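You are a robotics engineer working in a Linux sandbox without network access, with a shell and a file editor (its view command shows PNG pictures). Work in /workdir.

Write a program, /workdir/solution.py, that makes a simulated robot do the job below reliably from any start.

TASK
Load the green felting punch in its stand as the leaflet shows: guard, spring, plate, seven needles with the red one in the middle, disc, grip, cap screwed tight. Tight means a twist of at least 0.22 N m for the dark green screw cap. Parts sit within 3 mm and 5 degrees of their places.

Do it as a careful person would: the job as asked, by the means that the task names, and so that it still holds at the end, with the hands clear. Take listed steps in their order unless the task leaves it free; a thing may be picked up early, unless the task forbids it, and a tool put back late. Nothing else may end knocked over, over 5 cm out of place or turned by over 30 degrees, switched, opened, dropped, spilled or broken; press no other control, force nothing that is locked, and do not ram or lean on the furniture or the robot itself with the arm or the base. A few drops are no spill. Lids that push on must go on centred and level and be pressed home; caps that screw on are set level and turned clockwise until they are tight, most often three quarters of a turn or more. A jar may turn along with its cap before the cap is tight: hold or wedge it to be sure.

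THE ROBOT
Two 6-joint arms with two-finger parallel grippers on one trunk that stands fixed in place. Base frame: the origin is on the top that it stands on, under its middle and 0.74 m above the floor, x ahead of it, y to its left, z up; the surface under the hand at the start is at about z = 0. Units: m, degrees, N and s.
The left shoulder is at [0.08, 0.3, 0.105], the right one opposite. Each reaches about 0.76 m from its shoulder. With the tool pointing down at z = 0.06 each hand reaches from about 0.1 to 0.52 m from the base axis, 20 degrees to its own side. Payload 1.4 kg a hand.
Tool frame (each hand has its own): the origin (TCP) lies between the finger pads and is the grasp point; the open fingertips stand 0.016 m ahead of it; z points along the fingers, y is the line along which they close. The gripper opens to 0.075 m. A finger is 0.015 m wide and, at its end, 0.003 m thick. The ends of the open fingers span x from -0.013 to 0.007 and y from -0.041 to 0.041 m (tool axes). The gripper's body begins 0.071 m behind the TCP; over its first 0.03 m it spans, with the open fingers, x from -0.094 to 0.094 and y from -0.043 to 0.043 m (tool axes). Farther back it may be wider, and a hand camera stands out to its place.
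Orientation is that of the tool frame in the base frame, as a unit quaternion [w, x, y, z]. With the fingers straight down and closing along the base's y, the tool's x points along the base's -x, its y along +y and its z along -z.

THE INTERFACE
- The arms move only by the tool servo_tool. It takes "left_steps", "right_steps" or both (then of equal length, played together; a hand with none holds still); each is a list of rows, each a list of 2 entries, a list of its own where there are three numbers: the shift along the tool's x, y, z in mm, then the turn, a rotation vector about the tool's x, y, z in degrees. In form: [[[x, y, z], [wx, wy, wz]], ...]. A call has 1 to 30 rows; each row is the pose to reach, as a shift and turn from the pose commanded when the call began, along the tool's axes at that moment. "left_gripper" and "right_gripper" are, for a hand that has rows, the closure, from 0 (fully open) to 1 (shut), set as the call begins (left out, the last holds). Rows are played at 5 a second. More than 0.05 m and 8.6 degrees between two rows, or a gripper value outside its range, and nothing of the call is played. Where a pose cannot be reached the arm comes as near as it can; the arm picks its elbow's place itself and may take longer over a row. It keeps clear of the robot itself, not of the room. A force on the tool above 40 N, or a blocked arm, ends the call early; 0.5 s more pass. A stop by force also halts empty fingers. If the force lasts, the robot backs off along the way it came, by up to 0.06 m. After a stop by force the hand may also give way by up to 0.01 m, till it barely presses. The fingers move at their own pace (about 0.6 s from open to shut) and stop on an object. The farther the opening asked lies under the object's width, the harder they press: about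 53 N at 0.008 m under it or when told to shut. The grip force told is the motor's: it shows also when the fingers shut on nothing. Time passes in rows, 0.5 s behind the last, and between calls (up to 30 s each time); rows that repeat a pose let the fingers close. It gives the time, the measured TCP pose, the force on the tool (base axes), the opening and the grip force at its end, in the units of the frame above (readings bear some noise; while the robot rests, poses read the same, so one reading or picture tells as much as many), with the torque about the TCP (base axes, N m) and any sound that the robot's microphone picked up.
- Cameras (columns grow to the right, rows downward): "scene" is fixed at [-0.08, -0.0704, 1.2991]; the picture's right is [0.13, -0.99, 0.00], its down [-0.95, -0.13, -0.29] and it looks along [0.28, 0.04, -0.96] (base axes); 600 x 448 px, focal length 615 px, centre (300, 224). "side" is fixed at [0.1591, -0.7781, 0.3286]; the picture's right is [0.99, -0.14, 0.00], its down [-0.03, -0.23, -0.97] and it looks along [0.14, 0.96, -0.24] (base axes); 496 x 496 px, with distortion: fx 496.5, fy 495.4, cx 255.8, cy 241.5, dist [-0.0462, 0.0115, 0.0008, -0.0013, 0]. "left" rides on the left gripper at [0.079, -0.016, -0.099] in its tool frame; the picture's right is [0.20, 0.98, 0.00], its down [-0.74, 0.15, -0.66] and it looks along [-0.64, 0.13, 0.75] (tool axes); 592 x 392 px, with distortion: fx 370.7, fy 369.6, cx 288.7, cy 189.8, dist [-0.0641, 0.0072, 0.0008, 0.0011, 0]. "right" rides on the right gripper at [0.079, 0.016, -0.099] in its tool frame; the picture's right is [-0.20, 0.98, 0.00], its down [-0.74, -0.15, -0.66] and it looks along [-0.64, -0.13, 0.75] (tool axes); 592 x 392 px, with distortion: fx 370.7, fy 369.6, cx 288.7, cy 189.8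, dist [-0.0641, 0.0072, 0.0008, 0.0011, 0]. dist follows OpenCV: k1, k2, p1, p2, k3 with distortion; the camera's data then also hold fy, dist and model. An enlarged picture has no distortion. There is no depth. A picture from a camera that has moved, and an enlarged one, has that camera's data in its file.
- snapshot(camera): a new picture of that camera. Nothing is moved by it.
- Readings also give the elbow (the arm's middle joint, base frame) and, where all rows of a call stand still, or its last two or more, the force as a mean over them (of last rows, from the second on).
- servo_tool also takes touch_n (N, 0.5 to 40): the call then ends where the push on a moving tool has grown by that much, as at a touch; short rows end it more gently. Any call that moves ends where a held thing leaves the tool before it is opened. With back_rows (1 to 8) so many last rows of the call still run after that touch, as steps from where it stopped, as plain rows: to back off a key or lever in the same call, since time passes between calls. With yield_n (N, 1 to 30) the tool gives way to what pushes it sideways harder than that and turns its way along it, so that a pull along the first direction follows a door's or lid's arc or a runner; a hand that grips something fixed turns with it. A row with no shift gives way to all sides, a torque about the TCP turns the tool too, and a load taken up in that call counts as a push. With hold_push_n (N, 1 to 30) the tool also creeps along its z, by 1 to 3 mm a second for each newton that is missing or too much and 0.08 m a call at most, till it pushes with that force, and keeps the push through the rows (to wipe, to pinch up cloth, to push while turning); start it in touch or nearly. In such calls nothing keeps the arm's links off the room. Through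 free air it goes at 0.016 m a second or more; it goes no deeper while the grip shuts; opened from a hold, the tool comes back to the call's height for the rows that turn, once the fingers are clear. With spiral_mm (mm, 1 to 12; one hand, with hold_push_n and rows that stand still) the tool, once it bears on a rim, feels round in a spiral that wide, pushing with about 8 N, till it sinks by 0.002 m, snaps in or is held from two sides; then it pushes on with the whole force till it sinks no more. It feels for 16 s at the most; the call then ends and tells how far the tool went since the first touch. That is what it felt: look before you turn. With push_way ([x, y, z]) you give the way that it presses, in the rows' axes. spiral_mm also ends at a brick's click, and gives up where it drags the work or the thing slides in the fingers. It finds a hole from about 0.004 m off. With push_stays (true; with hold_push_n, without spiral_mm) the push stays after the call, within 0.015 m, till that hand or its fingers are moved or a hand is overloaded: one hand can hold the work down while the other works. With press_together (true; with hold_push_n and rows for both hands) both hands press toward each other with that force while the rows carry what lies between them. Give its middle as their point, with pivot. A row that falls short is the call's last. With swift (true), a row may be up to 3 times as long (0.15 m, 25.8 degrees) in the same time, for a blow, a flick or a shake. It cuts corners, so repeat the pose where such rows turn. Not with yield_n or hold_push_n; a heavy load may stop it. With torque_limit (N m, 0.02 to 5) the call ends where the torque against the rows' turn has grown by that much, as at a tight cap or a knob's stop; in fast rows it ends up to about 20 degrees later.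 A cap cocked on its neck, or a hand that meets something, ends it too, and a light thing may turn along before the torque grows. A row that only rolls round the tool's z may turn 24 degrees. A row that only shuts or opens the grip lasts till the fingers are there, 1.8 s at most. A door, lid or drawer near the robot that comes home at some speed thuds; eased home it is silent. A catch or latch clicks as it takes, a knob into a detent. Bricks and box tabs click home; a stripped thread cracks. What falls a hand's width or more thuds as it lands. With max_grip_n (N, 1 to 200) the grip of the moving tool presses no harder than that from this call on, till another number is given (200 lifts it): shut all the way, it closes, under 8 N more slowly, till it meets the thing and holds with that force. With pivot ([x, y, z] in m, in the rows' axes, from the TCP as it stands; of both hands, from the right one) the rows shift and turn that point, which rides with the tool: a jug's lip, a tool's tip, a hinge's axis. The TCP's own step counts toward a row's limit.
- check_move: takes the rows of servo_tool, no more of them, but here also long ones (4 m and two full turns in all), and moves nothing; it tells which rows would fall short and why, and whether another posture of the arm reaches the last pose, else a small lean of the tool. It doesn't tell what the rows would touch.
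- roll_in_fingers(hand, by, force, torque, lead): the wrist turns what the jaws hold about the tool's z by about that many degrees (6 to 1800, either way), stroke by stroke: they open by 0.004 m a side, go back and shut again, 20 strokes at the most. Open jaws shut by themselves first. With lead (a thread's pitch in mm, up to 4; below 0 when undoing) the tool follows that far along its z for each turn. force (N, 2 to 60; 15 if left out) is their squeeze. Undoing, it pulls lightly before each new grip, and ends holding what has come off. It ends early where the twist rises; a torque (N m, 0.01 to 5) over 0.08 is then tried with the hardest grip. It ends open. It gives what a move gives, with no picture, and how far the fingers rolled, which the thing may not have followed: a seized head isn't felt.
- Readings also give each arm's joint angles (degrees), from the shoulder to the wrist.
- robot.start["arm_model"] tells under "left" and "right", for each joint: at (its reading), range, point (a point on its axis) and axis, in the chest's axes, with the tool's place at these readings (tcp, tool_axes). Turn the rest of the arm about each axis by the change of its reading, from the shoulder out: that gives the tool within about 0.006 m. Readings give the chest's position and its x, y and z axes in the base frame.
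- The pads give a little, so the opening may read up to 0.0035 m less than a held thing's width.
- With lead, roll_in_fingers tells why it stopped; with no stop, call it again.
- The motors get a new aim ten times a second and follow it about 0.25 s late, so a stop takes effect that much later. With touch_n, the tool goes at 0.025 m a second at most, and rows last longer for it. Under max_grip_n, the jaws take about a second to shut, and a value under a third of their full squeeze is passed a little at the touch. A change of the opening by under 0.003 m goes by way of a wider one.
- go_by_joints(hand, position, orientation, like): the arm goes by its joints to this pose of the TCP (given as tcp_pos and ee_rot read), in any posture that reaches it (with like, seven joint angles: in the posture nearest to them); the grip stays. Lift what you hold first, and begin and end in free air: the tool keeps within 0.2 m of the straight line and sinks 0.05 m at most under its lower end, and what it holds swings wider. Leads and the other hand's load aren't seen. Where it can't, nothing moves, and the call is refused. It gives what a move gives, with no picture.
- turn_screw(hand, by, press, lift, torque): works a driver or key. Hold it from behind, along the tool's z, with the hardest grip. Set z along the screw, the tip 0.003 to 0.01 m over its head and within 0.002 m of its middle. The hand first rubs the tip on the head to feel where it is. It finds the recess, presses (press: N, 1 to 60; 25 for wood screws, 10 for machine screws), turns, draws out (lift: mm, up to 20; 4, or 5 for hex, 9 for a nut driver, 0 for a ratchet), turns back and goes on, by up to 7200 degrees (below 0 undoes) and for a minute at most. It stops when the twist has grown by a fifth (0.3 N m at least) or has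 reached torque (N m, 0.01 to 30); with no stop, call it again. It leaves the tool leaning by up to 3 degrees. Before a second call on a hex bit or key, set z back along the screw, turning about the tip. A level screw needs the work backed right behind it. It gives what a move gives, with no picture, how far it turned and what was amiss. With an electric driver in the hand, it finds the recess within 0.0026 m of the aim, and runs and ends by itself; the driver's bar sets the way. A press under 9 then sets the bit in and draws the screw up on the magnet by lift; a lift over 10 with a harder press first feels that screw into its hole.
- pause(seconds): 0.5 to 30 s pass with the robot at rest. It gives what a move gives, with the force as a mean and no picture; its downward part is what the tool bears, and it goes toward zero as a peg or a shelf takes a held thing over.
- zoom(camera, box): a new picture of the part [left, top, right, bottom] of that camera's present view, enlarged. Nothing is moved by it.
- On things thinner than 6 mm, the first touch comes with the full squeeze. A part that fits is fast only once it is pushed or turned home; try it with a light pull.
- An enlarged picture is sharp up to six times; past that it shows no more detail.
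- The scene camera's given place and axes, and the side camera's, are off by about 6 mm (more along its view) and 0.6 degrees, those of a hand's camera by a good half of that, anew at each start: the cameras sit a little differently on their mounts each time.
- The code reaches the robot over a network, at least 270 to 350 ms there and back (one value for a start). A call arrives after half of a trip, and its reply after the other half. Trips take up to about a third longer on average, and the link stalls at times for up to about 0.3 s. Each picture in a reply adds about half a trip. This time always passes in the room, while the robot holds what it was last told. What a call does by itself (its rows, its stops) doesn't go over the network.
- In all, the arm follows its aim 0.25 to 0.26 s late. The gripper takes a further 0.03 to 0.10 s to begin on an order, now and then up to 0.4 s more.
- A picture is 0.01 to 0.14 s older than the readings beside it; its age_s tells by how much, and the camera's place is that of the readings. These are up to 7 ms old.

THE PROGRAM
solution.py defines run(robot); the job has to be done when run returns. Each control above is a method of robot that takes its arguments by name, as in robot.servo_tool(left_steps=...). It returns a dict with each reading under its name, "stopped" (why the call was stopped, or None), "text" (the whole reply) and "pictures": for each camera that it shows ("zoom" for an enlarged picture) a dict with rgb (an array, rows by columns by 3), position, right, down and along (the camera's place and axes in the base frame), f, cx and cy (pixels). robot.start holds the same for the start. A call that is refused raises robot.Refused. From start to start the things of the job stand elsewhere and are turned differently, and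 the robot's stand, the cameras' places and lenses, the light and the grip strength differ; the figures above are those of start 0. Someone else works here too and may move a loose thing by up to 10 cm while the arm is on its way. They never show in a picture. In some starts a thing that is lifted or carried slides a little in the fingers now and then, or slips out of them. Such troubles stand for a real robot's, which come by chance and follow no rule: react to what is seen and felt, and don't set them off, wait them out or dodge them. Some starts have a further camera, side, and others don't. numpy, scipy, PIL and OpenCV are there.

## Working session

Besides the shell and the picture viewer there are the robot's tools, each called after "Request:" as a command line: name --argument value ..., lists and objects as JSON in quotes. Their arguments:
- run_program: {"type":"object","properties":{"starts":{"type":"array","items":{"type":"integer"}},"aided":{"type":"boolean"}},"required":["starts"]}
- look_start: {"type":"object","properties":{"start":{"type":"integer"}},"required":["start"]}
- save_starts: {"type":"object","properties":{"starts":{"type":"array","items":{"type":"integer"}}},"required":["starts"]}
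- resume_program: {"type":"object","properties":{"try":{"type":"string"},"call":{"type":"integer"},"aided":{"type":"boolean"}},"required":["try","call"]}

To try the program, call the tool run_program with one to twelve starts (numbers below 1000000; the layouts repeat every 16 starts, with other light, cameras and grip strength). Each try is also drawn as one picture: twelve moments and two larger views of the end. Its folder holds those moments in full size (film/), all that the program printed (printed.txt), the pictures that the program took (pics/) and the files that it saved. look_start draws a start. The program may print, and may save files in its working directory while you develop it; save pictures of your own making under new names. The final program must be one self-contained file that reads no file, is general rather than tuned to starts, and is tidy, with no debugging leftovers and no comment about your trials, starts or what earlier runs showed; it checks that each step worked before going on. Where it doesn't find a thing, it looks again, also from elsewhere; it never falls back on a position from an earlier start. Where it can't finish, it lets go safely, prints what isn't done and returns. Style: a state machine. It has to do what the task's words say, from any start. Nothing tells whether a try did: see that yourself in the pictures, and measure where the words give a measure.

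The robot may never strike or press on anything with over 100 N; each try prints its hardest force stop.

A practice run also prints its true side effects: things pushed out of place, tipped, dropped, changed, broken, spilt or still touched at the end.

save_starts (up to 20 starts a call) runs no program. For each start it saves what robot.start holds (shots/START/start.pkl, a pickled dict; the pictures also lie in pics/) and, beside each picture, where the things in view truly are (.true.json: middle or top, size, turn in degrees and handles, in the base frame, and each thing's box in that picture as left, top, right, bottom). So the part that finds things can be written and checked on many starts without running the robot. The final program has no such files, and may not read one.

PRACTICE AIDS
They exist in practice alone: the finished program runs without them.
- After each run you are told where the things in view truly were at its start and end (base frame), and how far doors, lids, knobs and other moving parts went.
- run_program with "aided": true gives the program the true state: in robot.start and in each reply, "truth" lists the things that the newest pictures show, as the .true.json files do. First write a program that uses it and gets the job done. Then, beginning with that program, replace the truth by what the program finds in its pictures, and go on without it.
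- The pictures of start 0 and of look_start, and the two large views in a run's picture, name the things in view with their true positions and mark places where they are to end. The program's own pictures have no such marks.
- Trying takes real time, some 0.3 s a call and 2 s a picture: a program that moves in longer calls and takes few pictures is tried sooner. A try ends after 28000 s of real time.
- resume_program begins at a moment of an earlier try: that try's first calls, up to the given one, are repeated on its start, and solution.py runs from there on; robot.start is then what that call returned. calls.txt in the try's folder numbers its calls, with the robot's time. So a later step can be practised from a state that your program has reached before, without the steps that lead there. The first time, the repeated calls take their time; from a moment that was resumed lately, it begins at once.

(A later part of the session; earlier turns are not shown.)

Request:
resume_program --try "025_start86" --call 146

```text
start 86: the program ran to its end; ended at 333 s after 289 calls; force stops 0; side effects: none; picture: runs/026_start86/film.png
truly, at the start (base frame, m): clear guard tube middle [0.163, 0.053, 0.018], turned -57.0 degrees; guard spring middle [0.177, 0.124, 0.012], turned -66.0 degrees; white needle plate middle [0.006, 0.161, 0.013], turned -163.0 degrees; yellow topped needle middle [0.265, 0.282, 0.047], turned -4.0 degrees; yellow topped needle middle [0.263, 0.252, 0.047], turned -4.0 degrees; black pressure disc middle [0.081, -0.066, 0.007], turned -106.0 degrees; orange grip ring middle [0.372, -0.202, 0.01], turned -127.0 degrees; dark green screw cap middle [0.283, -0.058, 0.022], turned 111.0 degrees; mended teal t-shirt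 middle [0.499, -0.367, 0.033], its own corners (two of the hem, then the upper outer ends) [[0.401, -0.393, 0.002], [0.492, -0.405, 0.002], [0.572, -0.434, 0.003], [0.458, -0.298, 0.003]], the middle of its top edge [0.601, -0.333, 0.009], 22% lying open; beech needle rack middle [0.257, 0.192, 0.023], turned -94.0 degrees; folded teal t-shirt middle [0.243, -0.374, 0.03], turned -89.0 degrees; folded teal t-shirt middle [0.249, -0.369, 0.01], turned -91.0 degrees; punch leaflet middle [0.433, 0.08, 0.133], turned -90.0 degrees; green punch barrel middle [0.215, -0.03, 0.07], turned -90.0 degrees
truly, at the end (base frame, m): clear guard tube middle [0.215, -0.029, 0.038], turned -55.0 degrees; guard spring middle [0.215, -0.03, 0.067], turned -101.0 degrees; white needle plate middle [0.006, 0.161, 0.013], turned -163.0 degrees; yellow topped needle middle [0.265, 0.282, 0.047], turned -4.0 degrees; yellow topped needle middle [0.263, 0.252, 0.047], turned -4.0 degrees; black pressure disc middle [0.081, -0.066, 0.007], turned -106.0 degrees; orange grip ring middle [0.372, -0.202, 0.01], turned -127.0 degrees; dark green screw cap middle [0.283, -0.058, 0.022], turned 111.0 degrees; folded teal t-shirt middle [0.243, -0.374, 0.03], turned -89.0 degrees; beech needle rack middle [0.257, 0.192, 0.023], turned -94.0 degrees; folded teal t-shirt middle [0.249, -0.369, 0.01], turned -91.0 degrees; green punch barrel middle [0.215, -0.03, 0.07], turned -90.0 degrees; mended teal t-shirt middle [0.499, -0.367, 0.033], its own corners (two of the hem, then the upper outer ends) [[0.401, -0.393, 0.002], [0.492, -0.405, 0.002], [0.572, -0.434, 0.003], [0.458, -0.298, 0.003]], the middle of its top edge [0.601, -0.333, 0.009], 22% lying open; punch leaflet middle [0.433, 0.08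, 0.133], turned -90.0 degrees
Not done: plate, red needle, needle 1, needle 2, needle 3, needle 4, needle 5, needle 6, disc, grip, cap, tightening the cap
```

```bash
cd /workdir && cut -d' ' -f2- runs/026_start86/notes.txt | sed 's/\([0-9]\)\.[0-9]*/\1/g; s/: row//g' | cut -c1-110
```

```text
STATE pick plate t 0
-200 0 [124 -24 145  58  91 -76 ] 38 46  11  |  11, 12  True
-200 5 [118 -25 145  58  86 -81] 38 46  10, 11  |  11, 12  True
-200 10 [112 -25 144  59  81 -87] 38 46  10, 11  |  11, 12  True
-200 15 [106 -25 144  61  76 -94] 33 45  10, 11  |  10, 11, 12  True
-200 20 [ 100  -23  143   62   72  -100] 31 45  9, 10, 11, 12  |  10, 11, 12  True
-200 25 [  95  -21  142   64   67 -107] 35 45  9, 10, 11, 12  |  10, 11, 12  True
-200 30 [  89  -18  141   67   64 -113] 18 46  9, 10, 11, 12  |  10, 11, 12  True
-190 0 [123 -22 144  57  91 -66] 39 47  11  |  11  True
-190 5 [118 -24 144   57  87  -72] 38 46  10, 11  |  11, 12  True
-190 10 [112 -25 144  58  82 -77] 37 45  10, 11  |  10, 11, 12  True
-190 15 [106 -26 145    59   76 -83] 34 44  9, 10, 11  |  10, 11, 12  True
-190 20 [100 -26 144  60  71 -89] 35 44  9, 10, 11, 12  |  9, 10, 11, 12  True
-190 25 [ 94 -24  144  62  67 -96] 36 44  9, 10, 11, 12  |  9, 10, 11, 12, 13  True
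-190 30 [  88  -22   144   64     62 -103 ] 36 44  9, 10, 11, 12  |  9, 10, 11, 12, 13, 15  True
-190 35 [  83   -18  143   66   58 -110] 35 44  9, 10, 11, 12  |  9, 10, 11, 12, 13, 14, 15  True
-180 0 [122 -20 143  56  91 -58] 41 50  11  |  True
-180 5 [117 -23 144   56  87 -62] 38 47  10, 11  |  11  True
-180 10 [112 -26 144  56  82 -67] 36 44  10, 11  |  10, 11, 12  True
-180 15 [106 -27 145  57    77 -73] 33 41  9, 10, 11  |  10, 11, 12  True
-180 20 [100 -28  146  57  72 -79 ] 32 40  9, 10, 11, 12  |  9, 10, 11, 12  True
-180 25 [ 94 -28 146   59  66 -85] 30 38  9, 10, 11, 12  |  9, 10, 11, 12, 13, 15  True
-180 30 [ 88 -26 146  60  61 -92] 29 37  9, 10, 11, 12  |  9, 10, 11, 12, 13, 14, 15  True
-180 35 [ 82  -24  146  62   57 -99] 29 37  3, 4, 5, 6, 7, 8, 9, 10, 11, 12, 13, 14, 15  |  9, 10, 11, 12, 13,
-180 40 [  77  -20  146   65   53  -107 ] 29 37  3, 4, 5, 6, 7, 8, 9, 10, 11, 12, 13, 14, 15  |  9, 10, 11, 12
-170 0 [121 -18  142  55  91 -49 ] 33 48  |  False
-170 5 [117 -22 143  55  87 -53] 33 47  11  |  True
-170 10 [112 -26 145  55  83 -58  ] 34 44  10, 11  |  11  True
-170 15 [107 -28 146  54  78 -62] 32 40  10, 11  |  10, 11  True
-170 20 [101 -30 147   55  73 -68] 29 37  3, 4, 5, 6, 7, 8, 9, 10, 11, 12, 13, 14, 15  |  10, 11, 12  True
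-170 25 [ 95 -31 148   56  67 -74] 26 34  3, 4, 5, 6, 7, 8, 9, 10, 11, 12, 13, 14, 15  |  9, 10, 11, 12, 13, 1
-170 30 [ 88  -31 149  57  62 -80] 23 31  3, 4, 5, 6, 7, 8, 9, 10, 11, 12, 13, 14, 15  |  3, 4, 5, 6, 7, 8, 9,
-170 35 [ 82 -30 149   58  56 -88] 22 30  3, 4, 5, 6, 7, 8, 9, 10, 11, 12, 13, 14, 15  |  3, 4, 5, 6, 7, 8, 9,
-170 40 [ 76 -27 149  61  52 -96] 21 29  3, 4, 5, 6, 7, 8, 9, 10, 11, 12, 13, 14, 15  |  3, 4, 5, 6, 7, 8, 9, 
-160 0 [119 -17 141  55  91 -41] 25 34  |  False
-160 5 [115 -22 143  54  88 -44] 24 32  |  False
-160 10 [111  -26 145  53  84 -48] 23 31  11  |  True
-160 15 [107 -29 146  53  79 -52] 22 30  4, 5, 6, 7, 8, 9, 10, 11, 12, 13, 14, 15  |  11  True
-160 20 [101 -32 148  53  74 -57] 23 31  4, 5, 6, 7, 8, 9, 10, 11, 12, 13, 14, 15  |  4, 5, 6, 7, 8, 9, 10, 11
-160 25 [ 96 -35 150  53  69 -62] 23 31  3, 4, 5, 6, 7, 8, 9, 10, 11, 12, 13, 14, 15  |  4, 5, 6, 7, 8, 9, 10,
-160 30 [ 89 -36 151  54    63 -68] 19 27  3, 4, 5, 6, 7, 8, 9, 10, 11, 12, 13, 14, 15  |  3, 4, 5, 6, 7, 8, 9
-160 35 [ 82 -36 152  55  57 -75] 16 24  3, 4, 5, 6, 7, 8, 9, 10, 11, 12, 13, 14, 15  |  3, 4, 5, 6, 7, 8, 9, 
-160 40 [ 76 -35  153  57  52 -83] 13 21  3, 4, 5, 6, 7, 8, 9, 10, 11, 12, 13, 14, 15  |  3, 4, 5, 6, 7, 8, 9,
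-150 0 [117 -16 140  55  91 -32] 13 21  |  False
-150 5 [114 -21  142  53  88 -35] 9 17  |  False
-150 10 [111 -26 145  52  85 -38] 6 14  |  False
-150 15 [107 -30 147  51  81 -42] 4 12  4, 5, 6, 7, 8, 9, 10, 11, 12, 13, 14, 15  |  True
-150 20 [102 -34 149  50  77 -46] 3 11  4, 5, 6, 7, 8, 9, 10, 11, 12, 13, 14, 15  |  4, 5, 6, 7, 8, 9, 10, 11,
-150 25 [ 97 -38 151  50  71 -50] 5 13  4, 5, 6, 7, 8, 9, 10, 11, 12, 13, 14, 15  |  4, 5, 6, 7, 8, 9, 10, 11,
-150 30 [ 91  -41  153  51  66  -55] 7 15  3, 4, 5, 6, 7, 8, 9, 10, 11, 12, 13, 14, 15  |  4, 5, 6, 7, 8, 9, 1
-150 35 [ 84 -43 155    51   60 -61] 8 16  3, 4, 5, 6, 7, 8, 9, 10, 11, 12, 13, 14, 15  |  3, 4, 5, 6, 7, 8, 9
-150 40 [ 77 -43 156  53  53 -68] 6 17  3, 4, 5, 6, 7, 8, 9, 10, 11, 12, 13, 14, 15  |  3, 4, 5, 6, 7, 8, 9, 1
-140 0 [115 -15 139  54   91 -24] 2 10  11, 12, 13  |  11, 12, 13  True
-140 5 [113 -20 142  53  89 -27] -4 3  9, 10, 11, 12, 13  |  9, 10, 11, 12, 13, 14  True
-140 10 [110  -26 145  51   86 -29 ] -9 -1  9, 10, 11, 12, 13, 15  |  9, 10, 11, 12, 13, 14, 15  True
-140 15 [107 -31 147  50   83  -32] -13 -5  5, 6, 7, 8, 9, 10, 11, 12, 13, 14, 15  |  5, 6, 7, 8, 9, 10, 11, 1
-140 30 [ 94 -46 155  48  70 -42 ] -14 -6  4, 5, 6, 7, 8, 9, 10, 11, 12, 13, 14, 15  |  4, 5, 6, 7, 8, 9, 10, 
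-140 35 [ 87 -49 157  48  64 -47] -14 -6  3, 4, 5, 6, 7, 8, 9, 10, 11, 12, 13, 14, 15  |  4, 5, 6, 7, 8, 9, 10
-140 40 [ 80 -52 159  49  57 -53] -14 -3  3, 4, 5, 6, 7, 8, 9, 10, 11, 12, 13, 14, 15  |  3, 4, 5, 6, 7, 8, 9,
-130 0 [113 -14 139  54  91 -17  ] -5 2  9, 10, 11, 12, 13, 14, 15  |  9, 10, 11, 12, 13, 14, 15  True
-120 0 [111 -14 139    54   91  -9] -8 -0  9, 10, 11, 12, 13, 14, 15  |  9, 10, 11, 12, 13, 14, 15  True
-110 0 [109 -14 138  54  91  -1 ] -6 1  9, 10, 11, 12, 13, 14, 15  |  9, 10, 11, 12, 13, 14, 15  True
-100 0 [107 -14 138  54  91   6] -6 8  9, 10, 11, 14, 15  |  10, 11, 12  True
-100 5 [107 -20 142  52  92   7] -9 -1  9, 10, 11, 12, 15  |  9, 10, 11, 12, 13, 14, 15  True
-90 0 [105 -14 139  54  91  14] -7 19  14  |  True
-90 5 [106  -20 142  52  93  15] 3 11  11  |  True
-90 10 [107 -26 145   50  94  16] -3 4  10, 11  |  10, 11  True
-90 15 [109 -32  148  48  96  18] -7 0  9, 10, 11, 15  |  9, 10, 11, 12, 15  True
-90 20 [111 -38 151  47   98  19] -10 -2  9, 10, 11, 12, 13, 14, 15  |  9, 10, 11, 12, 13, 14, 15  True
-80 0 [102 -15 139  54  91  22] -5 31  |  False
-80 5 [104 -20 142  52  93  24] 9 25  |  False
-80 10 [107 -26 145  51  96  26] 13 21  11  |  True
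-80 15 [109 -31 148  49  99  28] 9 17  11  |  True
-80 20 [113 -37 150  48  102  30] 3 11  11  |  11, 12  True
-80 25 [117 -42 153  47 106  33] -1 6  9, 10, 11  |  10, 11, 12  True
-80 30 [122 -47 155   47 111  37] -5 2  9, 10, 11, 15  |  9, 10, 11, 12, 13  True
-80 35 [128 -52 158  47 116  41] -7 0  9, 10, 11, 12, 14, 15  |  9, 10, 11, 12, 13, 14, 15  True
-80 40 [135 -56 160  48 123  46] -6 1  9, 10, 11, 12, 13, 14, 15  |  9, 10, 11, 12, 13, 14, 15  True
-70 0 [100 -15 140  55  91  30] -0 45  11  |  True
-70 5 [103 -21 142  53   94  32] 11 41  11  |  True
-70 10 [106 -26 145  52  97  35] 25 35  11  |  11, 12  True
-70 15 [110 -31 147  50 101  38] 21 29  10, 11  |  11, 12  True
-70 20 [114 -35 149  50 105  42] 17 25  9, 10, 11, 12  |  10, 11, 12  True
-70 25 [119 -39 152  49 110  46] 13 21  9, 10, 11, 12  |  9, 10, 11, 12, 13  True
-70 30 [125 -43 154  49 115  50] 11 19  9, 10, 11, 12, 15  |  9, 10, 11, 12, 13, 14, 15  True
-70 35 [131 -46  156  50 121  56] 11 19  9, 10, 11, 12, 14, 15  |  9, 10, 11, 12, 13, 14, 15  True
-70 40 [139 -47 157  51 128  62] 9 17  9, 10, 11, 12, 13, 14, 15  |  9, 10, 11, 12, 13, 14, 15  True
-60 0 [ 99 -17 140  55  91  38] 5 55  11  |  11  True
-60 5 [102 -21 143  54  95  41] 14 50  11  |  11, 12  True
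-60 10 [106 -26  145  53   98  45  ] 26 45  10, 11  |  10, 11, 12  True
-60 15 [110 -30 147  52 103  48] 34 42  9, 10, 11  |  10, 11, 12  True
-60 20 [115 -33 149    52 108  53] 28 36  9, 10, 11, 12  |  9, 10, 11, 12  True
-60 25 [121 -36 150  52 113  58] 23 31  9, 10, 11, 12  |  9, 10, 11, 12, 13  True
-60 30 [127 -38 152  52 119  63] 19 27  9, 10, 11, 12, 15  |  9, 10, 11, 12, 13, 15  True
-60 35 [134 -39 153  53 125  70] 16 24  9, 10, 11, 12, 14, 15  |  9, 10, 11, 12, 13, 14, 15  True
-60 40 [141 -38 154  55 131  77] 13 21  9, 10, 11, 12, 14, 15  |  9, 10, 11, 12, 13, 14, 15  True
-50 0 [ 97 -18 141  55  91  46] 13 55  10, 11  |  11, 12  True
-50 5 [101 -22 143  54  95  50] 18 50  10, 11  |  10, 11, 12  True
-50 10 [105  -26 145  54 100  54 ] 27 45  9, 10, 11  |  10, 11, 12  True
-50 15 [110 -29  146  54 104  59] 33 41  9, 10, 11  |  10, 11, 12  True
-50 20 [116 -31 147  54  109  64] 29 37  9, 10, 11  |  10, 11, 12  True
-50 25 [122 -33 149  54 115  69] 25 33  9, 10, 11  |  9, 10, 11, 12  True
-50 30 [128 -33  150  55 121  76] 23 31  9, 10, 11  |  9, 10, 11, 12  True
-50 35 [135 -32 150  57 126  83] 21 29  9, 10, 11, 15  |  9, 10, 11, 12, 15  True
-50 40 [141 -30 151  59 131  91] 19 27  9, 10, 11, 15  |  9, 10, 11, 12, 15  True
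-40 0 [ 95 -19 142  56  91  55] 21 51  10, 11  |  10, 11, 12  True
-40 5 [100 -23 143  55  96  59] 22 47  10, 11  |  10, 11, 12  True
-40 10 [105 -26 145    55 100  64] 29 44  9, 10, 11  |  10, 11, 12  True
-40 15 [110 -28 145  56 105  69] 33 41  10, 11  |  10, 11, 12  True
-40 20 [116 -29 146  56 111  75] 31 39  10, 11  |  10, 11  True
-40 25 [123 -29 147  57 116  81] 29 37  10, 11  |  10, 11  True
-40 30 [129 -28 147  59 121  88] 28 36  10, 11  |  10, 11  True
-40 35 [135 -26 147  61 126  95] 27 35  10  |  10, 11  True
-40 40 [141 -23 147  63 131 103] 27 35  10  |  10, 11  True
-30 0 [ 94 -21 143  56  91  63] 29 48  10, 11  |  10, 11, 12  True
-30 5 [ 99  -24 144  57  96  68] 27 46  10, 11  |  10, 11, 12  True
-30 10 [105 -25 144  57 101  74 ] 30 44  10, 11  |  10, 11  True
-30 15 [110 -27 145  58 106  79] 35 43  10, 11  |  11  True
-30 20 [117 -27 145  59 111  86] 34 42  11  |  11  True
-30 25 [123 -26  145  60 116  92] 34 42  11  |  11  True
-30 30 [129 -24 145  62 121  99] 34 42  11  |  11  True
-30 35 [134 -21 144  64 125 106] 35 43  11  |  True
-20 0 [ 93 -23 144  57  91  72] 36 46  10, 11  |  10, 11, 12  True
-20 5 [ 99 -25   144  58  96  78] 31 45  10, 11  |  10, 11, 12  True
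-20 10 [104 -25 144  59 101  84] 32 45  11  |  11, 12  True
-20 15 [111 -25 144  60  106  90] 37 45  11  |  11  True
-20 20 [117 -24 144  61 111  96] 38 46  11  |  11  True
-20 25 [122 -22 143  63 116 103] 39 47  11  |  True
-20 30 [128 -19 142  65 120 110] 39 47  11  |  True
-10 0 [ 92 -25  145  58  91  82] 36 44  9, 10, 11  |  9, 10, 11, 12, 13  True
-10 5 [ 98 -25 145   59  96  88] 36 45  9, 10, 11, 12  |  10, 11, 12  True
-10 10 [104 -25 144  60 101  94] 34 45  9, 10, 11, 12  |  10, 11, 12  True
-10 15 [110 -24 143  62 106 100] 37 45  10, 11  |  11, 12  True
-10 20 [116 -22 143  64 111  107] 38 46  11  |  11  True
-10 25 [122  -19 141  66 115 113] 20 47  11  |  11  True
0 0 [ 92  -27 146  59  91  92] 30 38  9, 10, 11, 12, 15  |  9, 10, 11, 12, 13, 14, 15  True
0 5 [ 98 -26 145   60  96  98] 31 39  9, 10, 11, 12  |  9, 10, 11, 12, 13  True
0 10 [105 -25 144  62 101 104] 32 40  9, 10, 11, 12  |  9, 10, 11, 12  True
0 15 [110  -23 143  64 105 110] 33 41  9, 10, 11  |  10, 11, 12  True
10 0 [ 93 -29 147  60  91 102] 21 29  9, 10, 11, 12, 13, 15  |  9, 10, 11, 12, 13, 14, 15  True
10 5 [ 99 -27 146  62  96 108] 22 30  9, 10, 11, 12, 15  |  9, 10, 11, 12, 13, 14, 15  True
20 0 [ 94 -31 148   61  91 113] 8 16  9, 10, 11, 12, 15  |  9, 10, 11, 12, 13, 14, 15  True
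real 146 cpu 2
```

```bash
cd /workdir && cat src/vis.py
```

```text
class View:
    """One undistorted picture and the pose of its camera (columns: right, down, along)."""

    def __init__(self, picture):
        self.T = camera_pose(picture)
        self.f = float(picture["f"])
        self.centre = np.array([picture["cx"], picture["cy"]]) - 0.5
        self.rgb = np.asarray(picture["rgb"], np.uint8)
        self.size = np.array(self.rgb.shape[1::-1])
        self.smooth = cv2.GaussianBlur(self.rgb.astype(np.float32), (0, 0), 0.7)

    @property
    def eye(self):
        return self.T[:3, 3]

    def project(self, points):
        p = (np.asarray(points, float) - self.eye) @ self.T[:3, :3]
        return self.centre + self.f * p[..., :2] / np.maximum(p[..., 2:], 1.0)

    def rays(self, pixels):
        xy = (np.asarray(pixels, float) - self.centre) / self.f
        return unit(np.concatenate([xy, np.ones_like(xy[..., :1])], -1) @ self.T[:3, :3].T)

    def on_level(self, pixels, height):
        rays = self.rays(pixels)
        return self.eye + rays * ((height - self.eye[2]) / rays[..., 2:])

    def pixels_per_mm(self, point):
        return self.f / max((point - self.eye) @ self.T[:3, 2], 1.0)

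    def shows(self, pixels, border=2):
        return ((pixels >= border) & (pixels <= self.size - 1 - border)).all(-1)

    def sample(self, pixels, image=None):
        image = self.smooth if image is None else image
        pixels = np.asarray(pixels, np.float32)
        grid = pixels.reshape(len(pixels), -1, 2)
        values = cv2.remap(image, grid, None, cv2.INTER_LINEAR, borderMode=cv2.BORDER_REPLICATE)
        return values.reshape(pixels.shape[:-1] + image.shape[2:])


def edge_field(image, blur):
    """Edge direction at each pixel as a doubled-angle vector, near unit length on clear edges."""
    gx = cv2.Sobel(image, cv2.CV_32F, 1, 0, scale=0.125)
    gy = cv2.Sobel(image, cv2.CV_32F, 0, 1, scale=0.125)
    xx, yy, xy = (gx * gx).mean(2), (gy * gy).mean(2), (gx * gy).mean(2)
    floor = max(4 * float(np.percentile(xx + yy, 35)), 0.6)
    return cv2.GaussianBlur(np.dstack([xx - yy, 2 * xy]) / (xx + yy + floor)[..., None], (0, 0), blur)


def circle(radius, height, count=72, centre=(0.0, 0.0)):
    a = np.arange(count) * 2 * np.pi / count
    points = np.c_[centre[0] + radius * np.cos(a), centre[1] + radius * np.sin(a), np.full(count, height)]
    return points, np.c_[-np.sin(a), np.cos(a), np.zeros(count)]


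def line(a, b, count):
    a, b = np.asarray(a, float), np.asarray(b, float)
    return a + np.outer((np.arange(count) + 0.5) / count, b - a), np.tile(unit(b - a), (count, 1))


def join(curves):
    return np.vstack([c[0] for c in curves]), np.vstack([c[1] for c in curves])


def flagged(sharp, rounded):
    """An outline: points, tangents and which of them lie on sharp edges and not on silhouettes."""
    points, tangents = join([*sharp, *rounded])
    return points, tangents, np.arange(len(points)) < sum(len(curve[0]) for curve in sharp)


class Turned:
    """A solid of revolution: its section, its sharp edges and the walls that give a silhouette."""

    CELL = 0.1

    def __init__(self, section, edges, walls):
        section = np.array(section, float)
        self.radius, self.low, self.high = section[:, 0].max(), section[:, 1].min(), section[:, 1].max()
        cells = np.round((section - [0, self.low]) / self.CELL).astype(np.int32) + [0, 1]
        self.solid = np.zeros((cells[:, 1].max() + 2, cells[:, 0].max() + 2), np.uint8)
        cv2.fillPoly(self.solid, [cells], 1)
        self.edges = join(edges)
        self.walls = join([line(*wall) for wall in walls])

    def contains(self, points):
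        r = np.minimum(np.hypot(points[..., 0], points[..., 1]) / self.CELL + 0.5, self.solid.shape[1] - 1)
        z = np.clip((points[..., 2] - self.low) / self.CELL + 1.5, 0, self.solid.shape[0] - 1)
        return self.solid[z.astype(int), r.astype(int)] > 0

    def silhouettes(self, eye):
        (r, z), (dr, dz) = self.walls[0].T, self.walls[1].T
        cosine = (r + dr * (eye[2] - z) / dz) / max(np.hypot(eye[0], eye[1]), 1e-6)
        real = np.abs(cosine) < 1
        for side in (1, -1):
            a = np.arctan2(eye[1], eye[0]) + side * np.arccos(np.clip(cosine, -1, 1))
            points = np.c_[r * np.cos(a), r * np.sin(a), z][real]
            normals = np.c_[dz * np.cos(a), dz * np.sin(a), -dr][real]
            yield points, unit(np.cross(normals, eye - points))

    def outline(self, eye):
        return flagged([self.edges], self.silhouettes(eye))


class Domed(Turned):
    """A solid of revolution whose top edge is rounded with the given radius."""

    def __init__(self, radius, height, rounding, edges, walls):
        a = np.linspace(0, np.pi / 2, 12)
        arc = np.c_[radius - rounding + rounding * np.cos(a), height - rounding + rounding * np.sin(a)]
        super().__init__([(0, 0), (radius, 0), *arc, (0, height)], edges, walls)
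        self.rounding = rounding
        self.core = circle(radius - rounding, height - rounding, 96)[0]

    def silhouettes(self, eye):
        yield from super().silhouettes(eye)
        outward, toward = unit(self.core * [1, 1, 0]), eye - self.core
        a, b = (toward * outward).sum(1), toward[:, 2]
        slope = np.arctan2(b, a) - np.arccos(np.minimum(self.rounding / np.hypot(a, b), 1))
        normals = outward * np.cos(slope)[:, None] + UP * np.sin(slope)[:, None]
        rim, real = self.core + self.rounding * normals, (slope > 0) & (slope < np.pi / 2)
        yield rim[real], unit(np.cross(normals, eye - rim))[real]


class Wire:
    """A round wire along a curve; it shows as two edges, and some marks, and hides next to nothing."""

    def __init__(self, points, tangents, radii, marks=()):
        self.points, self.tangents, self.marks = points, tangents, marks
        self.radii = np.broadcast_to(radii, len(points))
        self.low, self.high = (points[:, 2] - self.radii).min(), (points[:, 2] + self.radii).max()
        self.radius = (np.hypot(*points[:, :2].T) + self.radii).max()

    def contains(self, points):
        return np.zeros(points.shape[:-1], bool)

    def outline(self, eye):
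        aside = unit(np.cross(self.tangents, eye - self.points)) * self.radii[:, None]
        facing = [unit(points[:, :2]) @ unit(eye[:2]) > 0.6 for points, _ in self.marks]
        return flagged([], [(self.points + aside, self.tangents), (self.points - aside, self.tangents),
                            *((points[near], tangents[near]) for (points, tangents), near in zip(self.marks, facing))])


def oblong(x, y, half):
    return (np.abs(x) < half[0]) & (np.abs(y) < half[1])


class Box:
    """An upright box round the origin, by its half sides, the heights of its foot and top, and its bore."""

    def __init__(self, half, low, high, bore=0.0):
        self.half, self.low, self.high, self.bore = np.array(half), low, high, bore
        corners = self.half * [(1, 1), (-1, 1), (-1, -1), (1, -1)]
        ends = [((*corners[i - 1], high), (*corners[i], high)) for i in range(4)]
        ends += [((*corner, low), (*corner, high)) for corner in corners]
        self.edges = join([line(a, b, int(np.linalg.norm(np.subtract(a, b)) / 4) + 1) for a, b in ends])

    def contains(self, points):
        x, y, z = np.moveaxis(points, -1, 0)
        return oblong(x, y, self.half) & (z > self.low) & (z < self.high) & (np.hypot(x, y) >= self.bore)

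    def outline(self, eye):
        return flagged([self.edges], [])


class Jaws:
    """The two fingers at an opening, in the tool's frame."""

    low, high = 0.0, 16.0
    OUTER = join([line((5.55, 2.84, 15.89), (5.74, 7.56, -11.15), 20), line((4.89, 0.6, 16.71), (4.89, 1.4, 16.71), 3),
                  line((5.74, 7.56, -11.15), (6.01, 15.39, -30.49), 12)])
    INNER = join([line((4.81, 0.07, 16.22), (-5.77, 0.07, 16.12), 8),
                  line((-5.77, 0.07, 16.12), (-21.74, 0.21, -1.52), 14)])

    def __init__(self, opening):
        self.half = opening / 2

    def contains(self, points):
        x, y, z = points[..., 0], np.abs(points[..., 1]) - self.half, points[..., 2]
        thickness = np.interp(z, [-70, -30, -11, 16], [18, 15, 7.4, 2.8])
        return (y > 0.3) & (y < thickness) & (x < 5.5) & (x > np.maximum(0.88 * z - 20, -90)) & (z < 16.3) & (z > -95)

    def outline(self, eye):
        curves = []
        for side in (1, -1):
            shown = [self.OUTER, self.INNER] if self.half - side * eye[1] > 8 else [self.OUTER]
            curves += [((points + [0, self.half, 0]) * [1, side, 1], along * [1, side, 1]) for points, along in shown]
        return flagged([], curves)


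class Group:
    """Several shapes, each with its pose, as one."""

    def __init__(self, members):
        self.members = [(shape, T, inv(T)) for shape, T in members]
        self.low = min(T[2, 3] + shape.low for shape, T in members)
        self.high = max(T[2, 3] + shape.high for shape, T in members)

    def contains(self, points):
        return np.any([shape.contains(apply(back, points)) for shape, _, back in self.members], 0)

    def outline(self, eye):
        outlines = [(T, *shape.outline(apply(back, eye))) for shape, T, back in self.members]
        points, tangents = join([(apply(T, points), tangents @ T[:3, :3].T) for T, points, tangents, _ in outlines])
        return points, tangents, np.concatenate([sharp for *_, sharp in outlines])


SIGHT = np.r_[np.arange(1.0, 6.0, 0.5), np.arange(6.0, 30.0, 1.0), np.arange(30.0, 110.0, 2.0)]


def visible_outline(view, shape, T, others=()):
    """The points and tangents of a shape's outline (own frame) that a view shows."""
    eye = apply(inv(T), view.eye)
    points, tangents, sharp = shape.outline(eye)
    sight = points[:, None] + unit(eye - points)[:, None] * SIGHT[:, None]
    hidden = shape.contains(sight) & (sharp[:, None] | (SIGHT >= 6))
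    for other, place in others:
        hidden |= other.contains(apply(inv(place) @ T, sight))
    seen = ~hidden.any(1) & view.shows(view.project(apply(T, points)))
    return points[seen], tangents[seen]


def in_picture(view, T, points, tangents):
    """Pixels and unit normals of outline points."""
    pixels = view.project(apply(T, points))
    along = view.project(apply(T, points + 0.05 * tangents)) - pixels
    return pixels, unit(along[:, ::-1] * [1, -1] + 1e-12)


def moved(T, step, about):
    """A pose shifted by step[:3] and turned by step[3:] about a point."""
    R = rot(step[3:])
    return pose(R @ T[:3, :3], R @ (T[:3, 3] - about) + about + step[:3])


def nearest_edges(view, pixels, normals, reach):
    """Offset along each normal to the likeliest edge, and how clear that edge is (0 to 1)."""
    offsets = np.arange(-np.ceil(2 * reach) - 2, np.ceil(2 * reach) + 2.1, 0.5)
    across = normals[:, None, ::-1] * [1, -1]
    grid = pixels[:, None] + normals[:, None] * offsets[:, None]
    strip = [view.sample(grid + across * k) for k in (-2.0, 0.0, 2.0)]
    profile = sum(strip) / 3
    slope = np.sqrt(((profile[:, 2:] - profile[:, :-2]) ** 2).mean(2))
    sideways = np.sqrt(((strip[2] - strip[0])[:, 2:-2] ** 2).mean(2)) / 4
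    before, peak, after = slope[:, :-2], slope[:, 1:-1], slope[:, 2:]
    place = offsets[2:-2] + np.clip(0.25 * (before - after) / (before - 2 * peak + after - 1e-6), -0.25, 0.25)
    clear = peak**2 / (peak**2 + 6 * sideways**2 + 1.5) * ((peak >= before) & (peak > after))
    best = np.argmax(clear * peak**0.4 * np.exp(-0.5 * (place / reach) ** 2), 1)
    rows = np.arange(len(pixels))
    return place[rows, best], clear[rows, best]


def fit(views, shape, T, others=(), shift=20.0, tilt=10.0, spin=0.01, reaches=(1.3, 0.7, 0.35, 0.15), prior=None):
    """Lay a shape's outline on the edges in the views.

    shift (mm), tilt and spin (degrees) say how far the pose may stray from the prior,
    and reaches (mm) how far edges are sought in each round.
    Returns the pose and, for each view, the share of the outline that lies on an edge.
    """
    prior = T if prior is None else prior
    middle = [0, 0, (shape.low + shape.high) / 2]
    stiffness = 1 / np.r_[[shift] * 3, np.radians([tilt, tilt, spin])] ** 2
    support = [0.0] * len(views)
    for reach in reaches:
        outlines = [visible_outline(view, shape, T, others) for view in views]
        for _ in range(3):
            about, frame = apply(T, middle), np.eye(6)
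            frame[3:, 3:] = T[:3, :3]
            stray = np.r_[about - apply(prior, middle), rotvec(T[:3, :3] @ prior[:3, :3].T)]
            H = frame @ np.diag(stiffness) @ frame.T
            g = -H @ stray
            for k, (view, (points, tangents)) in enumerate(zip(views, outlines)):
                if len(points) < 12:
                    support[k] = 0.0
                    continue
                pixels, normals = in_picture(view, T, points, tangents)
                width = max(reach * view.pixels_per_mm(about), 0.6 + reach)
                offsets, clear = nearest_edges(view, pixels, normals, width)
                J = edge_jacobian(view, apply(T, points), normals, about)
                weights = clear / (1 + (offsets / (0.9 * width)) ** 2) ** 2
                H += J.T @ (J * weights[:, None])
                g += J.T @ (weights * offsets)
                support[k] = float(np.mean(clear * (np.abs(offsets) < 1.0)))
            T = moved(T, np.linalg.solve(H, g), about)
    return T, support


def edge_jacobian(view, points, normals, about):
    p = (points - view.eye) @ view.T[:3, :3]
    slope = np.c_[normals, -(normals * p[:, :2]).sum(1) / p[:, 2]] * (view.f / p[:, 2:]) @ view.T[:3, :3].T
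    return np.c_[slope, np.cross(points - about, slope)]


def doubled(normals):
    return np.c_[normals[:, 0] ** 2 - normals[:, 1] ** 2, 2 * normals[:, 0] * normals[:, 1]].astype(np.float32)


def slide(field, pixels, normals, span):
    """Match of an outline with an edge field for every shift of up to span pixels."""
    padded = cv2.copyMakeBorder(field, span, span, span, span, cv2.BORDER_CONSTANT, value=0)
    cells = np.clip(np.round(pixels).astype(int), 0, np.array(field.shape[1::-1]) - 1)
    low, high = cells.min(0), cells.max(0)
    template = np.zeros((*(high - low + 1)[::-1], 2), np.float32)
    np.add.at(template, (cells[:, 1] - low[1], cells[:, 0] - low[0]), doubled(normals))
    window = padded[low[1]:high[1] + 2 * span + 1, low[0]:high[0] + 2 * span + 1]
    return cv2.matchTemplate(window, template, cv2.TM_CCORR) / len(pixels)


def search(view, shape, T, others=(), span=20.0, depths=(-8, -4, 0, 4, 8), tilts=(0,), spins=(0,), keep=3):
    """The likeliest poses near T, by sliding the outline over the picture (span and depths in mm)."""
    about = apply(T, [0, 0, shape.high])
    shrink = min(1.0, 2.0 / view.pixels_per_mm(about))
    field = edge_field(cv2.resize(view.smooth, None, fx=shrink, fy=shrink, interpolation=cv2.INTER_AREA), 0.7)
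    cells = int(span * view.pixels_per_mm(about) * shrink) + 1
    ray = unit(about - view.eye)
    level = unit(np.cross(ray, T[:3, 2]) + 1e-9)
    found = []
    for nod, roll, spin in itertools.product(tilts, tilts, spins):
        turned = moved(T, np.r_[0, 0, 0, np.radians(level * nod + ray * roll + T[:3, 2] * spin)], about)
        points, tangents = visible_outline(view, shape, turned, others)
        if len(points) < 12:
            continue
        for depth in depths:
            trial = moved(turned, np.r_[ray * depth, 0, 0, 0], about)
            pixels, normals = in_picture(view, trial, points, tangents)
            _, score, _, at = cv2.minMaxLoc(slide(field, (pixels + 0.5) * shrink - 0.5, normals, cells))
            new_ray = view.rays(view.project(about) + (np.array(at) - cells) / shrink)
            found.append((score, moved(trial, np.r_[0, 0, 0, np.cross(ray, new_ray)], view.eye)))
    return [trial for _, trial in sorted(found, key=lambda item: -item[0])[:keep]]


def find(view, shape, T, others=(), shift=20.0, tilt=10.0, spin=0.01, **where):
    """Search for a shape near T and fit it. Returns its pose and support."""
    fits = [fit([view], shape, trial, others, shift, tilt, spin, prior=pose(T[:3, :3], trial[:3, 3]))
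            for trial in search(view, shape, T, others, **where)]
    best, support = max(fits, key=lambda item: item[1][0], default=(T, [0.0]))
    return best, support[0]


def loose_support(view, shape, T, others, support):
    """A fit's support, reckoned anew if it is poor: cameras and parts may well be a little off their places."""
    if support > 0.45:
        return support
    return max(support, fit([view], shape, T, others, shift=2, tilt=1.5, spin=0.5)[1][0] - 0.1)


def best_match(views, shape, trials, others=()):
    """The trial pose whose outline lies best on the edges in the views."""
    scores = np.zeros(len(trials))
    for view in views:
        field = edge_field(view.smooth, 1.2)
        points, tangents = visible_outline(view, shape, trials[len(trials) // 2], others)
        for k, trial in enumerate(trials if len(points) else ()):
            pixels, normals = in_picture(view, trial, points, tangents)
            scores[k] += (view.sample(pixels, field) * doubled(normals)).sum() / len(points)
    return trials[np.argmax(scores)]


def find_in_pair(views, shape, T, others=(), tilt=10.0, spin=0.01, **where):
    """Find a shape near T in the first view, then along that line of sight in the second, and fit it to both."""
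    fits = [(T, [0.0, 0.0])]
    for trial in search(views[0], shape, T, others, depths=(0,), **where):
        trial = fit(views[:1], shape, trial, others, tilt=tilt, spin=spin)[0]
        ray = unit(apply(trial, [0, 0, shape.high / 2]) - views[0].eye)
        trial = best_match(views[1:], shape, [shifted(trial, ray * d) for d in np.arange(-7, 7.1, 0.25)], others)
        fits.append(fit(views, shape, trial, others, tilt=tilt, spin=spin, reaches=(0.7, 0.35, 0.15)))
    return max(fits, key=lambda item: sum(item[1]))


def warmth(rgb):
    """Near 0.6 on red or yellow paint, near 0 on steel."""
    return (rgb[..., 0] - rgb[..., 2]) / (rgb[..., 0] + rgb[..., 2] + 20)
```

```bash
cd /workdir && cat src/shapes.py src/scene.py
```

```text
def hexagon(across_flats, height):
    corners = circle(across_flats / np.sqrt(3), height, 6)[0]
    return [line(corners[i - 1], corners[i], 10) for i in range(6)]


def coil(turns):
    heights = np.interp(turns, [0, 1, 5, 6], [0.6, 1.8, 22.2, 23.4])
    return np.c_[15.7 * np.cos(2 * np.pi * turns), 15.7 * np.sin(2 * np.pi * turns), heights]


HOLES = np.vstack([[0, 0, 20.0], circle(9.0, 20.0, 6)[0]])
TURNS = np.linspace(0, 6, 200)

BARREL = Turned(
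    [(15, 48), (23, 48), (23, 60), (20.5, 60), (20.5, 89), (19.4, 92), (18.3, 92), (17.5, 91), (17.5, 51), (15, 51)],
    [circle(19.4, 92), circle(18.3, 92), circle(17.5, 91), *(circle(20.3, z, 48) for z in (89, 86, 83)),
     *hexagon(46, 60)],
    [((20.5, 60), (20.5, 80), 14)])
GUARD = Turned(
    [(13.2, 0), (14, 0), (15, 1.4), (15, 32), (17, 32), (17, 35), (13.2, 35)],
    [circle(17, 35), circle(13.2, 35), circle(17, 32), circle(13.2, 32), circle(15, 1.4)],
    [((15, 2), (15, 32), 22)])
SPRING = Wire(coil(TURNS), unit(coil(TURNS + 0.001) - coil(TURNS - 0.001)), 0.55)
PLATE = Turned(
    [(0, 0), (15.6, 0), (17.1, 1.5), (17.1, 12), (19.6, 12), (19.6, 25), (17.5, 25), (16.8, 24), (16.8, 20), (0, 20)],
    [circle(19.6, 25), circle(17.5, 25), circle(19.6, 12), circle(17.1, 1.5), *(circle(2.6, 20, 16, h) for h in HOLES)],
    [((19.6, 12), (19.6, 25), 10), ((17.1, 2), (17.1, 12), 8)])
DISC = Turned(
    [(0, 0), (15.4, 0), (16.4, 1), (16.4, 13), (15.4, 14), (0, 14)],
    [circle(15.4, 14), circle(16.4, 13), circle(16.4, 1)],
    [((16.4, 1), (16.4, 13), 10)])
GRIP = Turned(
    [(20.9, 1), (21.9, 0), (24.4, 0), (25.2, 1), (25.2, 19), (24.4, 20), (21.9, 20), (20.9, 19)],
    [circle(24.4, 20), circle(21.9, 20), circle(20.9, 19), circle(25.2, 1), circle(20.9, 1)],
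    [((25.2, 1), (25.2, 19), 12)])
RIBS = [line(*apply(upright([0, 0, 0], turn + aside), [(radius, 0, 3), (radius, 0, 35.5)]), 5)
        for turn in np.arange(16) * 22.5 for radius, aside in ((24.5, -2.25), (25.2, 0), (24.5, 2.25))]
CAP = Domed(24.5, 43.7, 6.7, [circle(24.3, 0, 120), *RIBS], [((24.5, 2), (24.5, 36), 12)])
PLAIN_CAP = Domed(24.5, 43.7, 6.7, [circle(24.3, 0, 120)], [((24.5, 2), (24.5, 36), 12)])
STAND = Box((35.4, 43.8), 48, 56, bore=20)
STAND_FOOT = Box((39.6, 61.8), 0, 8)
RACK = Box((14.1, 108.1), 6, 46)
RACK_FOOT = Box((24.2, 111.9), 0, 6)
SLOTS = np.array([(0.0, y, 8.0) for y in range(-90, 91, 30)])
EMPTY_SLOT = Turned([(0, 30), (1, 30), (1, 37), (0, 37)], [circle(1.05, 38, 24)], [((1, 30), (1, 37), 1)])
HEAD = circle(0.8, 78, 8)[0]
PAINT = 59.0


def needle_radius(height):
    return np.interp(height, [36.6, 44.7, PAINT - 0.1, PAINT], [0.55, 0.9, 0.9, 1.02])


NEEDLE = Wire(*line((0, 0, 0), (0, 0, 79), 40), needle_radius(np.linspace(1, 78, 40)))


def trace_needle(view, T, heights, span, swing):
    """The plane through the camera that holds the needle seen near T, and how clearly it shows.

    Its stretch between the heights is sought span mm aside at the upper end, turned by up to swing degrees.
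    """
    step = 0.1
    axis = apply(T, np.outer(heights, UP))
    side = unit(np.cross(T[:3, 2], axis[-1] - view.eye))
    slopes = np.outer(np.tan(np.radians(np.arange(-swing, swing + 0.1, 0.2))), heights[-1] - heights)
    half = int((span + slopes.max() + 2) / step)
    pixels = view.project(axis[:, None] + side * step * np.arange(-half, half + 1)[:, None])
    strip = view.sample(pixels)
    slope = np.sqrt((np.gradient(strip, step, axis=1) ** 2).mean(2)) * view.shows(pixels)
    edge = slope / (slope + 25)
    ridge = np.array([np.sqrt(np.roll(row, k) * np.roll(row, -k))
                      for row, k in zip(edge, np.round(needle_radius(heights) / step).astype(int))])
    trials = slopes[:, None] + np.arange(-span, span + step / 2, step)[:, None]
    cells = np.arange(len(heights)), half + np.round(trials / step).astype(int)
    painted = np.clip(warmth(strip), 0, 0.6) * (heights > PAINT)[:, None]
    best = np.unravel_index((ridge + painted)[cells].sum(2).argmax(), trials.shape[:2])
    ends = (axis + side * trials[best][:, None])[[0, -1]] - view.eye
    return unit(np.cross(*ends)), float(ridge[cells][best].mean())


def needle_colours(view, T, heights):
    """The colours along the side of a needle that faces the camera."""
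    near = unit(apply(inv(T), view.eye) * [1, 1, 0])
    return view.sample(view.project(apply(T, np.outer(heights, UP) + near)))


def find_needle(views, T, low, high, span=5.0, swing=12.0):
    """The pose of a needle near T whose stretch from low to high is in sight, and its support in each view."""
    planes, support = zip(*(trace_needle(view, T, np.arange(low, high), span, swing) for view in views))
    planes, ends = np.array(planes), apply(T, [[0, 0, 0], [0, 0, high]])
    for end in ends:
        aside = [plane @ (view.eye - end) for plane, view in zip(planes, views)]
        end += T[:3, :2] @ np.linalg.lstsq(planes @ T[:3, :2], aside, rcond=0.1)[0]
    T = pose(rot(np.cross(T[:3, 2], unit(ends[1] - ends[0]))) @ T[:3, :3], ends[0])
    heights = np.arange(PAINT - 22, high + 2, 0.25)
    paint = np.mean([np.clip(warmth(needle_colours(view, T, heights)), 0, 0.6) for view in views], 0)
    rise = np.correlate(paint, np.r_[-np.ones(12), 0, np.ones(12)] / 12, "valid")
    if rise.max() < 0.08:
        return T, [0.0] * len(views)
    return T @ upright(UP * (heights[12 + rise.argmax()] - PAINT)), list(support)


TABLE = np.mgrid[-80:531:10, -420:441:10, 0:1].reshape(3, -1).T


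class Plan:
    """What a view shows of a level over the table, as if from straight above: rows along x, a pixel a mm."""

    def __init__(self, view, height, cast):
        level = TABLE + UP * height
        seen = level[view.shows(view.project(level))]
        self.corner, far = seen.min(0), seen.max(0)
        grid = np.moveaxis(np.mgrid[:far[0] - self.corner[0] + 1, :far[1] - self.corner[1] + 1, :1][..., 0], 0, -1)
        self.rgb = view.sample(view.project(grid + self.corner))
        self.tone = tones(self.rgb) - cast

    def peaks(self, scores, count):
        """The highest local maxima of a map, as (score, point)."""
        cells = np.argwhere(scores == cv2.dilate(scores, np.ones((21, 21))))
        cells = cells[np.argsort(-scores[tuple(cells.T)])[:count]]
        return [(scores[x, y], self.corner + [x, y, 0]) for x, y in cells]

    def ring(self, centre, inner, outer):
        """The tones between two radii round a point."""
        points = join([circle(radius, 0, 60) for radius in np.linspace(inner, outer, 4)])[0] + centre - self.corner
        cells = np.clip(np.round(points[:, :2]).astype(int), 0, np.array(self.tone.shape[:2]) - 1)
        return self.tone[tuple(cells.T)]

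    def match(self, image, pattern, reach, yaws):
        """The upright pose at which pattern(x, y) lies best on a map, and how well."""
        grid, found = np.mgrid[-reach:reach + 1, -reach:reach + 1], []
        for yaw in yaws:
            kernel = pattern(*np.tensordot(upright([0, 0, 0], -yaw)[:2, :2], grid, 1)).astype(np.float32)
            scores = cv2.filter2D(image, -1, kernel / kernel[kernel > 0].sum(), borderType=cv2.BORDER_CONSTANT)
            found += [(score, upright(point * [1, 1, 0], yaw)) for score, point in self.peaks(scores, 1)]
        return max(found, key=lambda item: item[0])[::-1]


def tones(rgb):
    """Lightness, redness and blueness, on a logarithmic scale."""
    return np.log(rgb + 12) @ np.array([[1, 3, 0], [1, -3, -3], [1, 0, 3]], np.float32) / 3


def colour_cast(views):
    """The tint that a camera gives to the grey table."""
    pixels = [view.project(TABLE) for view in views]
    table = np.vstack([tones(view.sample(at))[view.shows(at)] for view, at in zip(views, pixels)])
    return np.median(table, 0) * np.float32([0, 1, 1])


@dataclass(frozen=True)
class Top:
    """How a round part looks from above."""

    height: float
    radii: tuple    # of the edges of its top
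    rim: tuple      # the radii between which it is judged
    looks: tuple    # lightness against the table, redness, blueness and speckle of the rim, lightness of the middle
    leeway: tuple

    def candidates(self, view, cast):
        """The places that the part may have in a view, as (score, point)."""
        plan = Plan(view, self.height, cast)
        points, tangents = join([circle(radius, 0) for radius in self.radii])
        kernel = np.zeros((61, 61, 2), np.float32)
        np.add.at(kernel, tuple(np.round(points[:, :2] + 30).astype(int).T), doubled(tangents[:, :2] * [-1, 1]))
        field = edge_field(plan.rgb, 0.7)
        roundness = sum(cv2.filter2D(field[..., k], -1, kernel[..., k]) for k in range(2)) / len(points)
        for score, centre in plan.peaks(roundness, 12):
            rim, table = plan.ring(centre, *self.rim), np.median(plan.ring(centre, 28, 40)[:, 0])
            speckle = np.abs(rim[3:, 0] - rim[:-3, 0]).mean()
            looks = np.r_[np.median(rim, 0) - [table, 0, 0], speckle, np.median(plan.ring(centre, 3, 9)[:, 0]) - table]
            record("top", score=score, centre=centre, looks=looks)  #dev
            yield score - 0.13 * np.linalg.norm((looks - self.looks) / self.leeway), centre * [1, 1, 0]


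TOPS = {
    "barrel": Top(92, (19.8, 17.5), (18.2, 19.2), (0.15, -0.22, -0.18, 0.1, -0.7), (0.25, 0.05, 0.05, 0.06, 0.4)),
    "guard": Top(35, (17, 13.2), (14.3, 15.9), (0.25, -0.01, 0, 0.02, -0.1), (0.08, 0.04, 0.04, 0.025, 0.18)),
    "spring": Top(16, (16.5, 14.9), (14.5, 16.9), (-0.2, 0.01, 0.01, 0.13, -0.25), (0.12, 0.04, 0.04, 0.04, 0.12)),
    "plate": Top(25, (19.6, 17), (13, 18.5), (0.32, 0.04, -0.04, 0.05, 0.44), (0.12, 0.04, 0.04, 0.03, 0.12)),
    "disc": Top(10, (16.4,), (9, 13), (-0.87, 0.03, 0, 0.02, -0.85), (0.17, 0.05, 0.05, 0.025, 0.17)),
    "grip": Top(20, (24.8, 21.3), (22.4, 23.8), (-0.06, 0.54, -0.64, 0.05, -0.4), (0.25, 0.12, 0.18, 0.08, 0.3)),
    "cap": Top(38, (24.5,), (14, 22), (-0.5, -0.57, -0.3, 0.07, -0.48), (0.25, 0.15, 0.07, 0.06, 0.3))}


def find_round(name, views, allowed):
    """The likeliest allowed place of a round part in the views of one camera, or None."""
    cast = colour_cast(views)
    found = [item for view in views for item in TOPS[name].candidates(view, cast) if allowed(item[1])]
    score, point = max(found, key=lambda item: item[0], default=(0, None))
    note("found", name, score, point, "next", max([s for s, p in found if np.linalg.norm(p - point) > 25], default=0))  #dev
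    return upright(point) if score > 0.3 else None


def find_rack(view):
    """The rough pose of the rack: a long strip of wood with bare table round it."""
    plan = Plan(view, 25, colour_cast([view]))
    wood = np.clip((plan.tone[..., 1] - plan.tone[..., 2]) / 0.2 - 1, 0, 1)
    T, score = plan.match(wood, lambda x, y: 1.5 * oblong(x, y, (25, 110)) - 0.5 * oblong(x, y, (45, 135)),
                          145, range(-90, 90, 3))
    note("found rack", score)  #dev
    return T if score > 0.55 else None


def find_leaflet(view):
    """The pose of the leaflet's lower edge, with x pointing toward its back."""
    plan = Plan(view, 0, colour_cast([view]))
    white = plan.tone[..., 0] - np.abs(plan.tone[..., 1] - plan.tone[..., 2])
    step = np.clip(white - np.roll(white, 7, axis=0), 0, 0.25) / 0.25
    step[:250] = 0
    T, score = plan.match(step, lambda x, y: 1.0 * oblong(x - 3, y, (2, 210)), 215, np.arange(-45, 45, 0.75))
    note("found leaflet", score)  #dev
    return T if score > 0.35 else None


def bare_spots(view):
    """The points of the table round which a view shows nothing coloured."""
    plan = Plan(view, 0, colour_cast([view]))
    coloured = cv2.dilate(np.abs(cv2.blur(plan.tone[..., 1], (9, 9))), np.ones((91, 91))) > 0.1
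    return np.argwhere(~coloured[::20, ::20]) * 20 + plan.corner[:2]


def standing(view, T, height):
    """The pose on the table of a thing seen at T, going by the line of sight to a height on it."""
    return upright(view.on_level(view.project(apply(T, UP * height)), height) * [1, 1, 0], bearing(T[:2, 0]))


def find_standing(view, shapes, T, spins):
    """The exact pose of shapes that stand together on the table near T, or None."""
    group = Group([(shape, np.eye(4)) for shape in shapes])
    T, support = find(view, group, T, shift=30, tilt=0.01, spin=90, span=10, depths=(-24, 0, 24), spins=spins)
    note("standing", T[:3, 3], bearing(T[:2, 0]), support); show("standing", [view], [(group, T)])  #dev
    return standing(view, T, 50) if support > 0.4 else None
```

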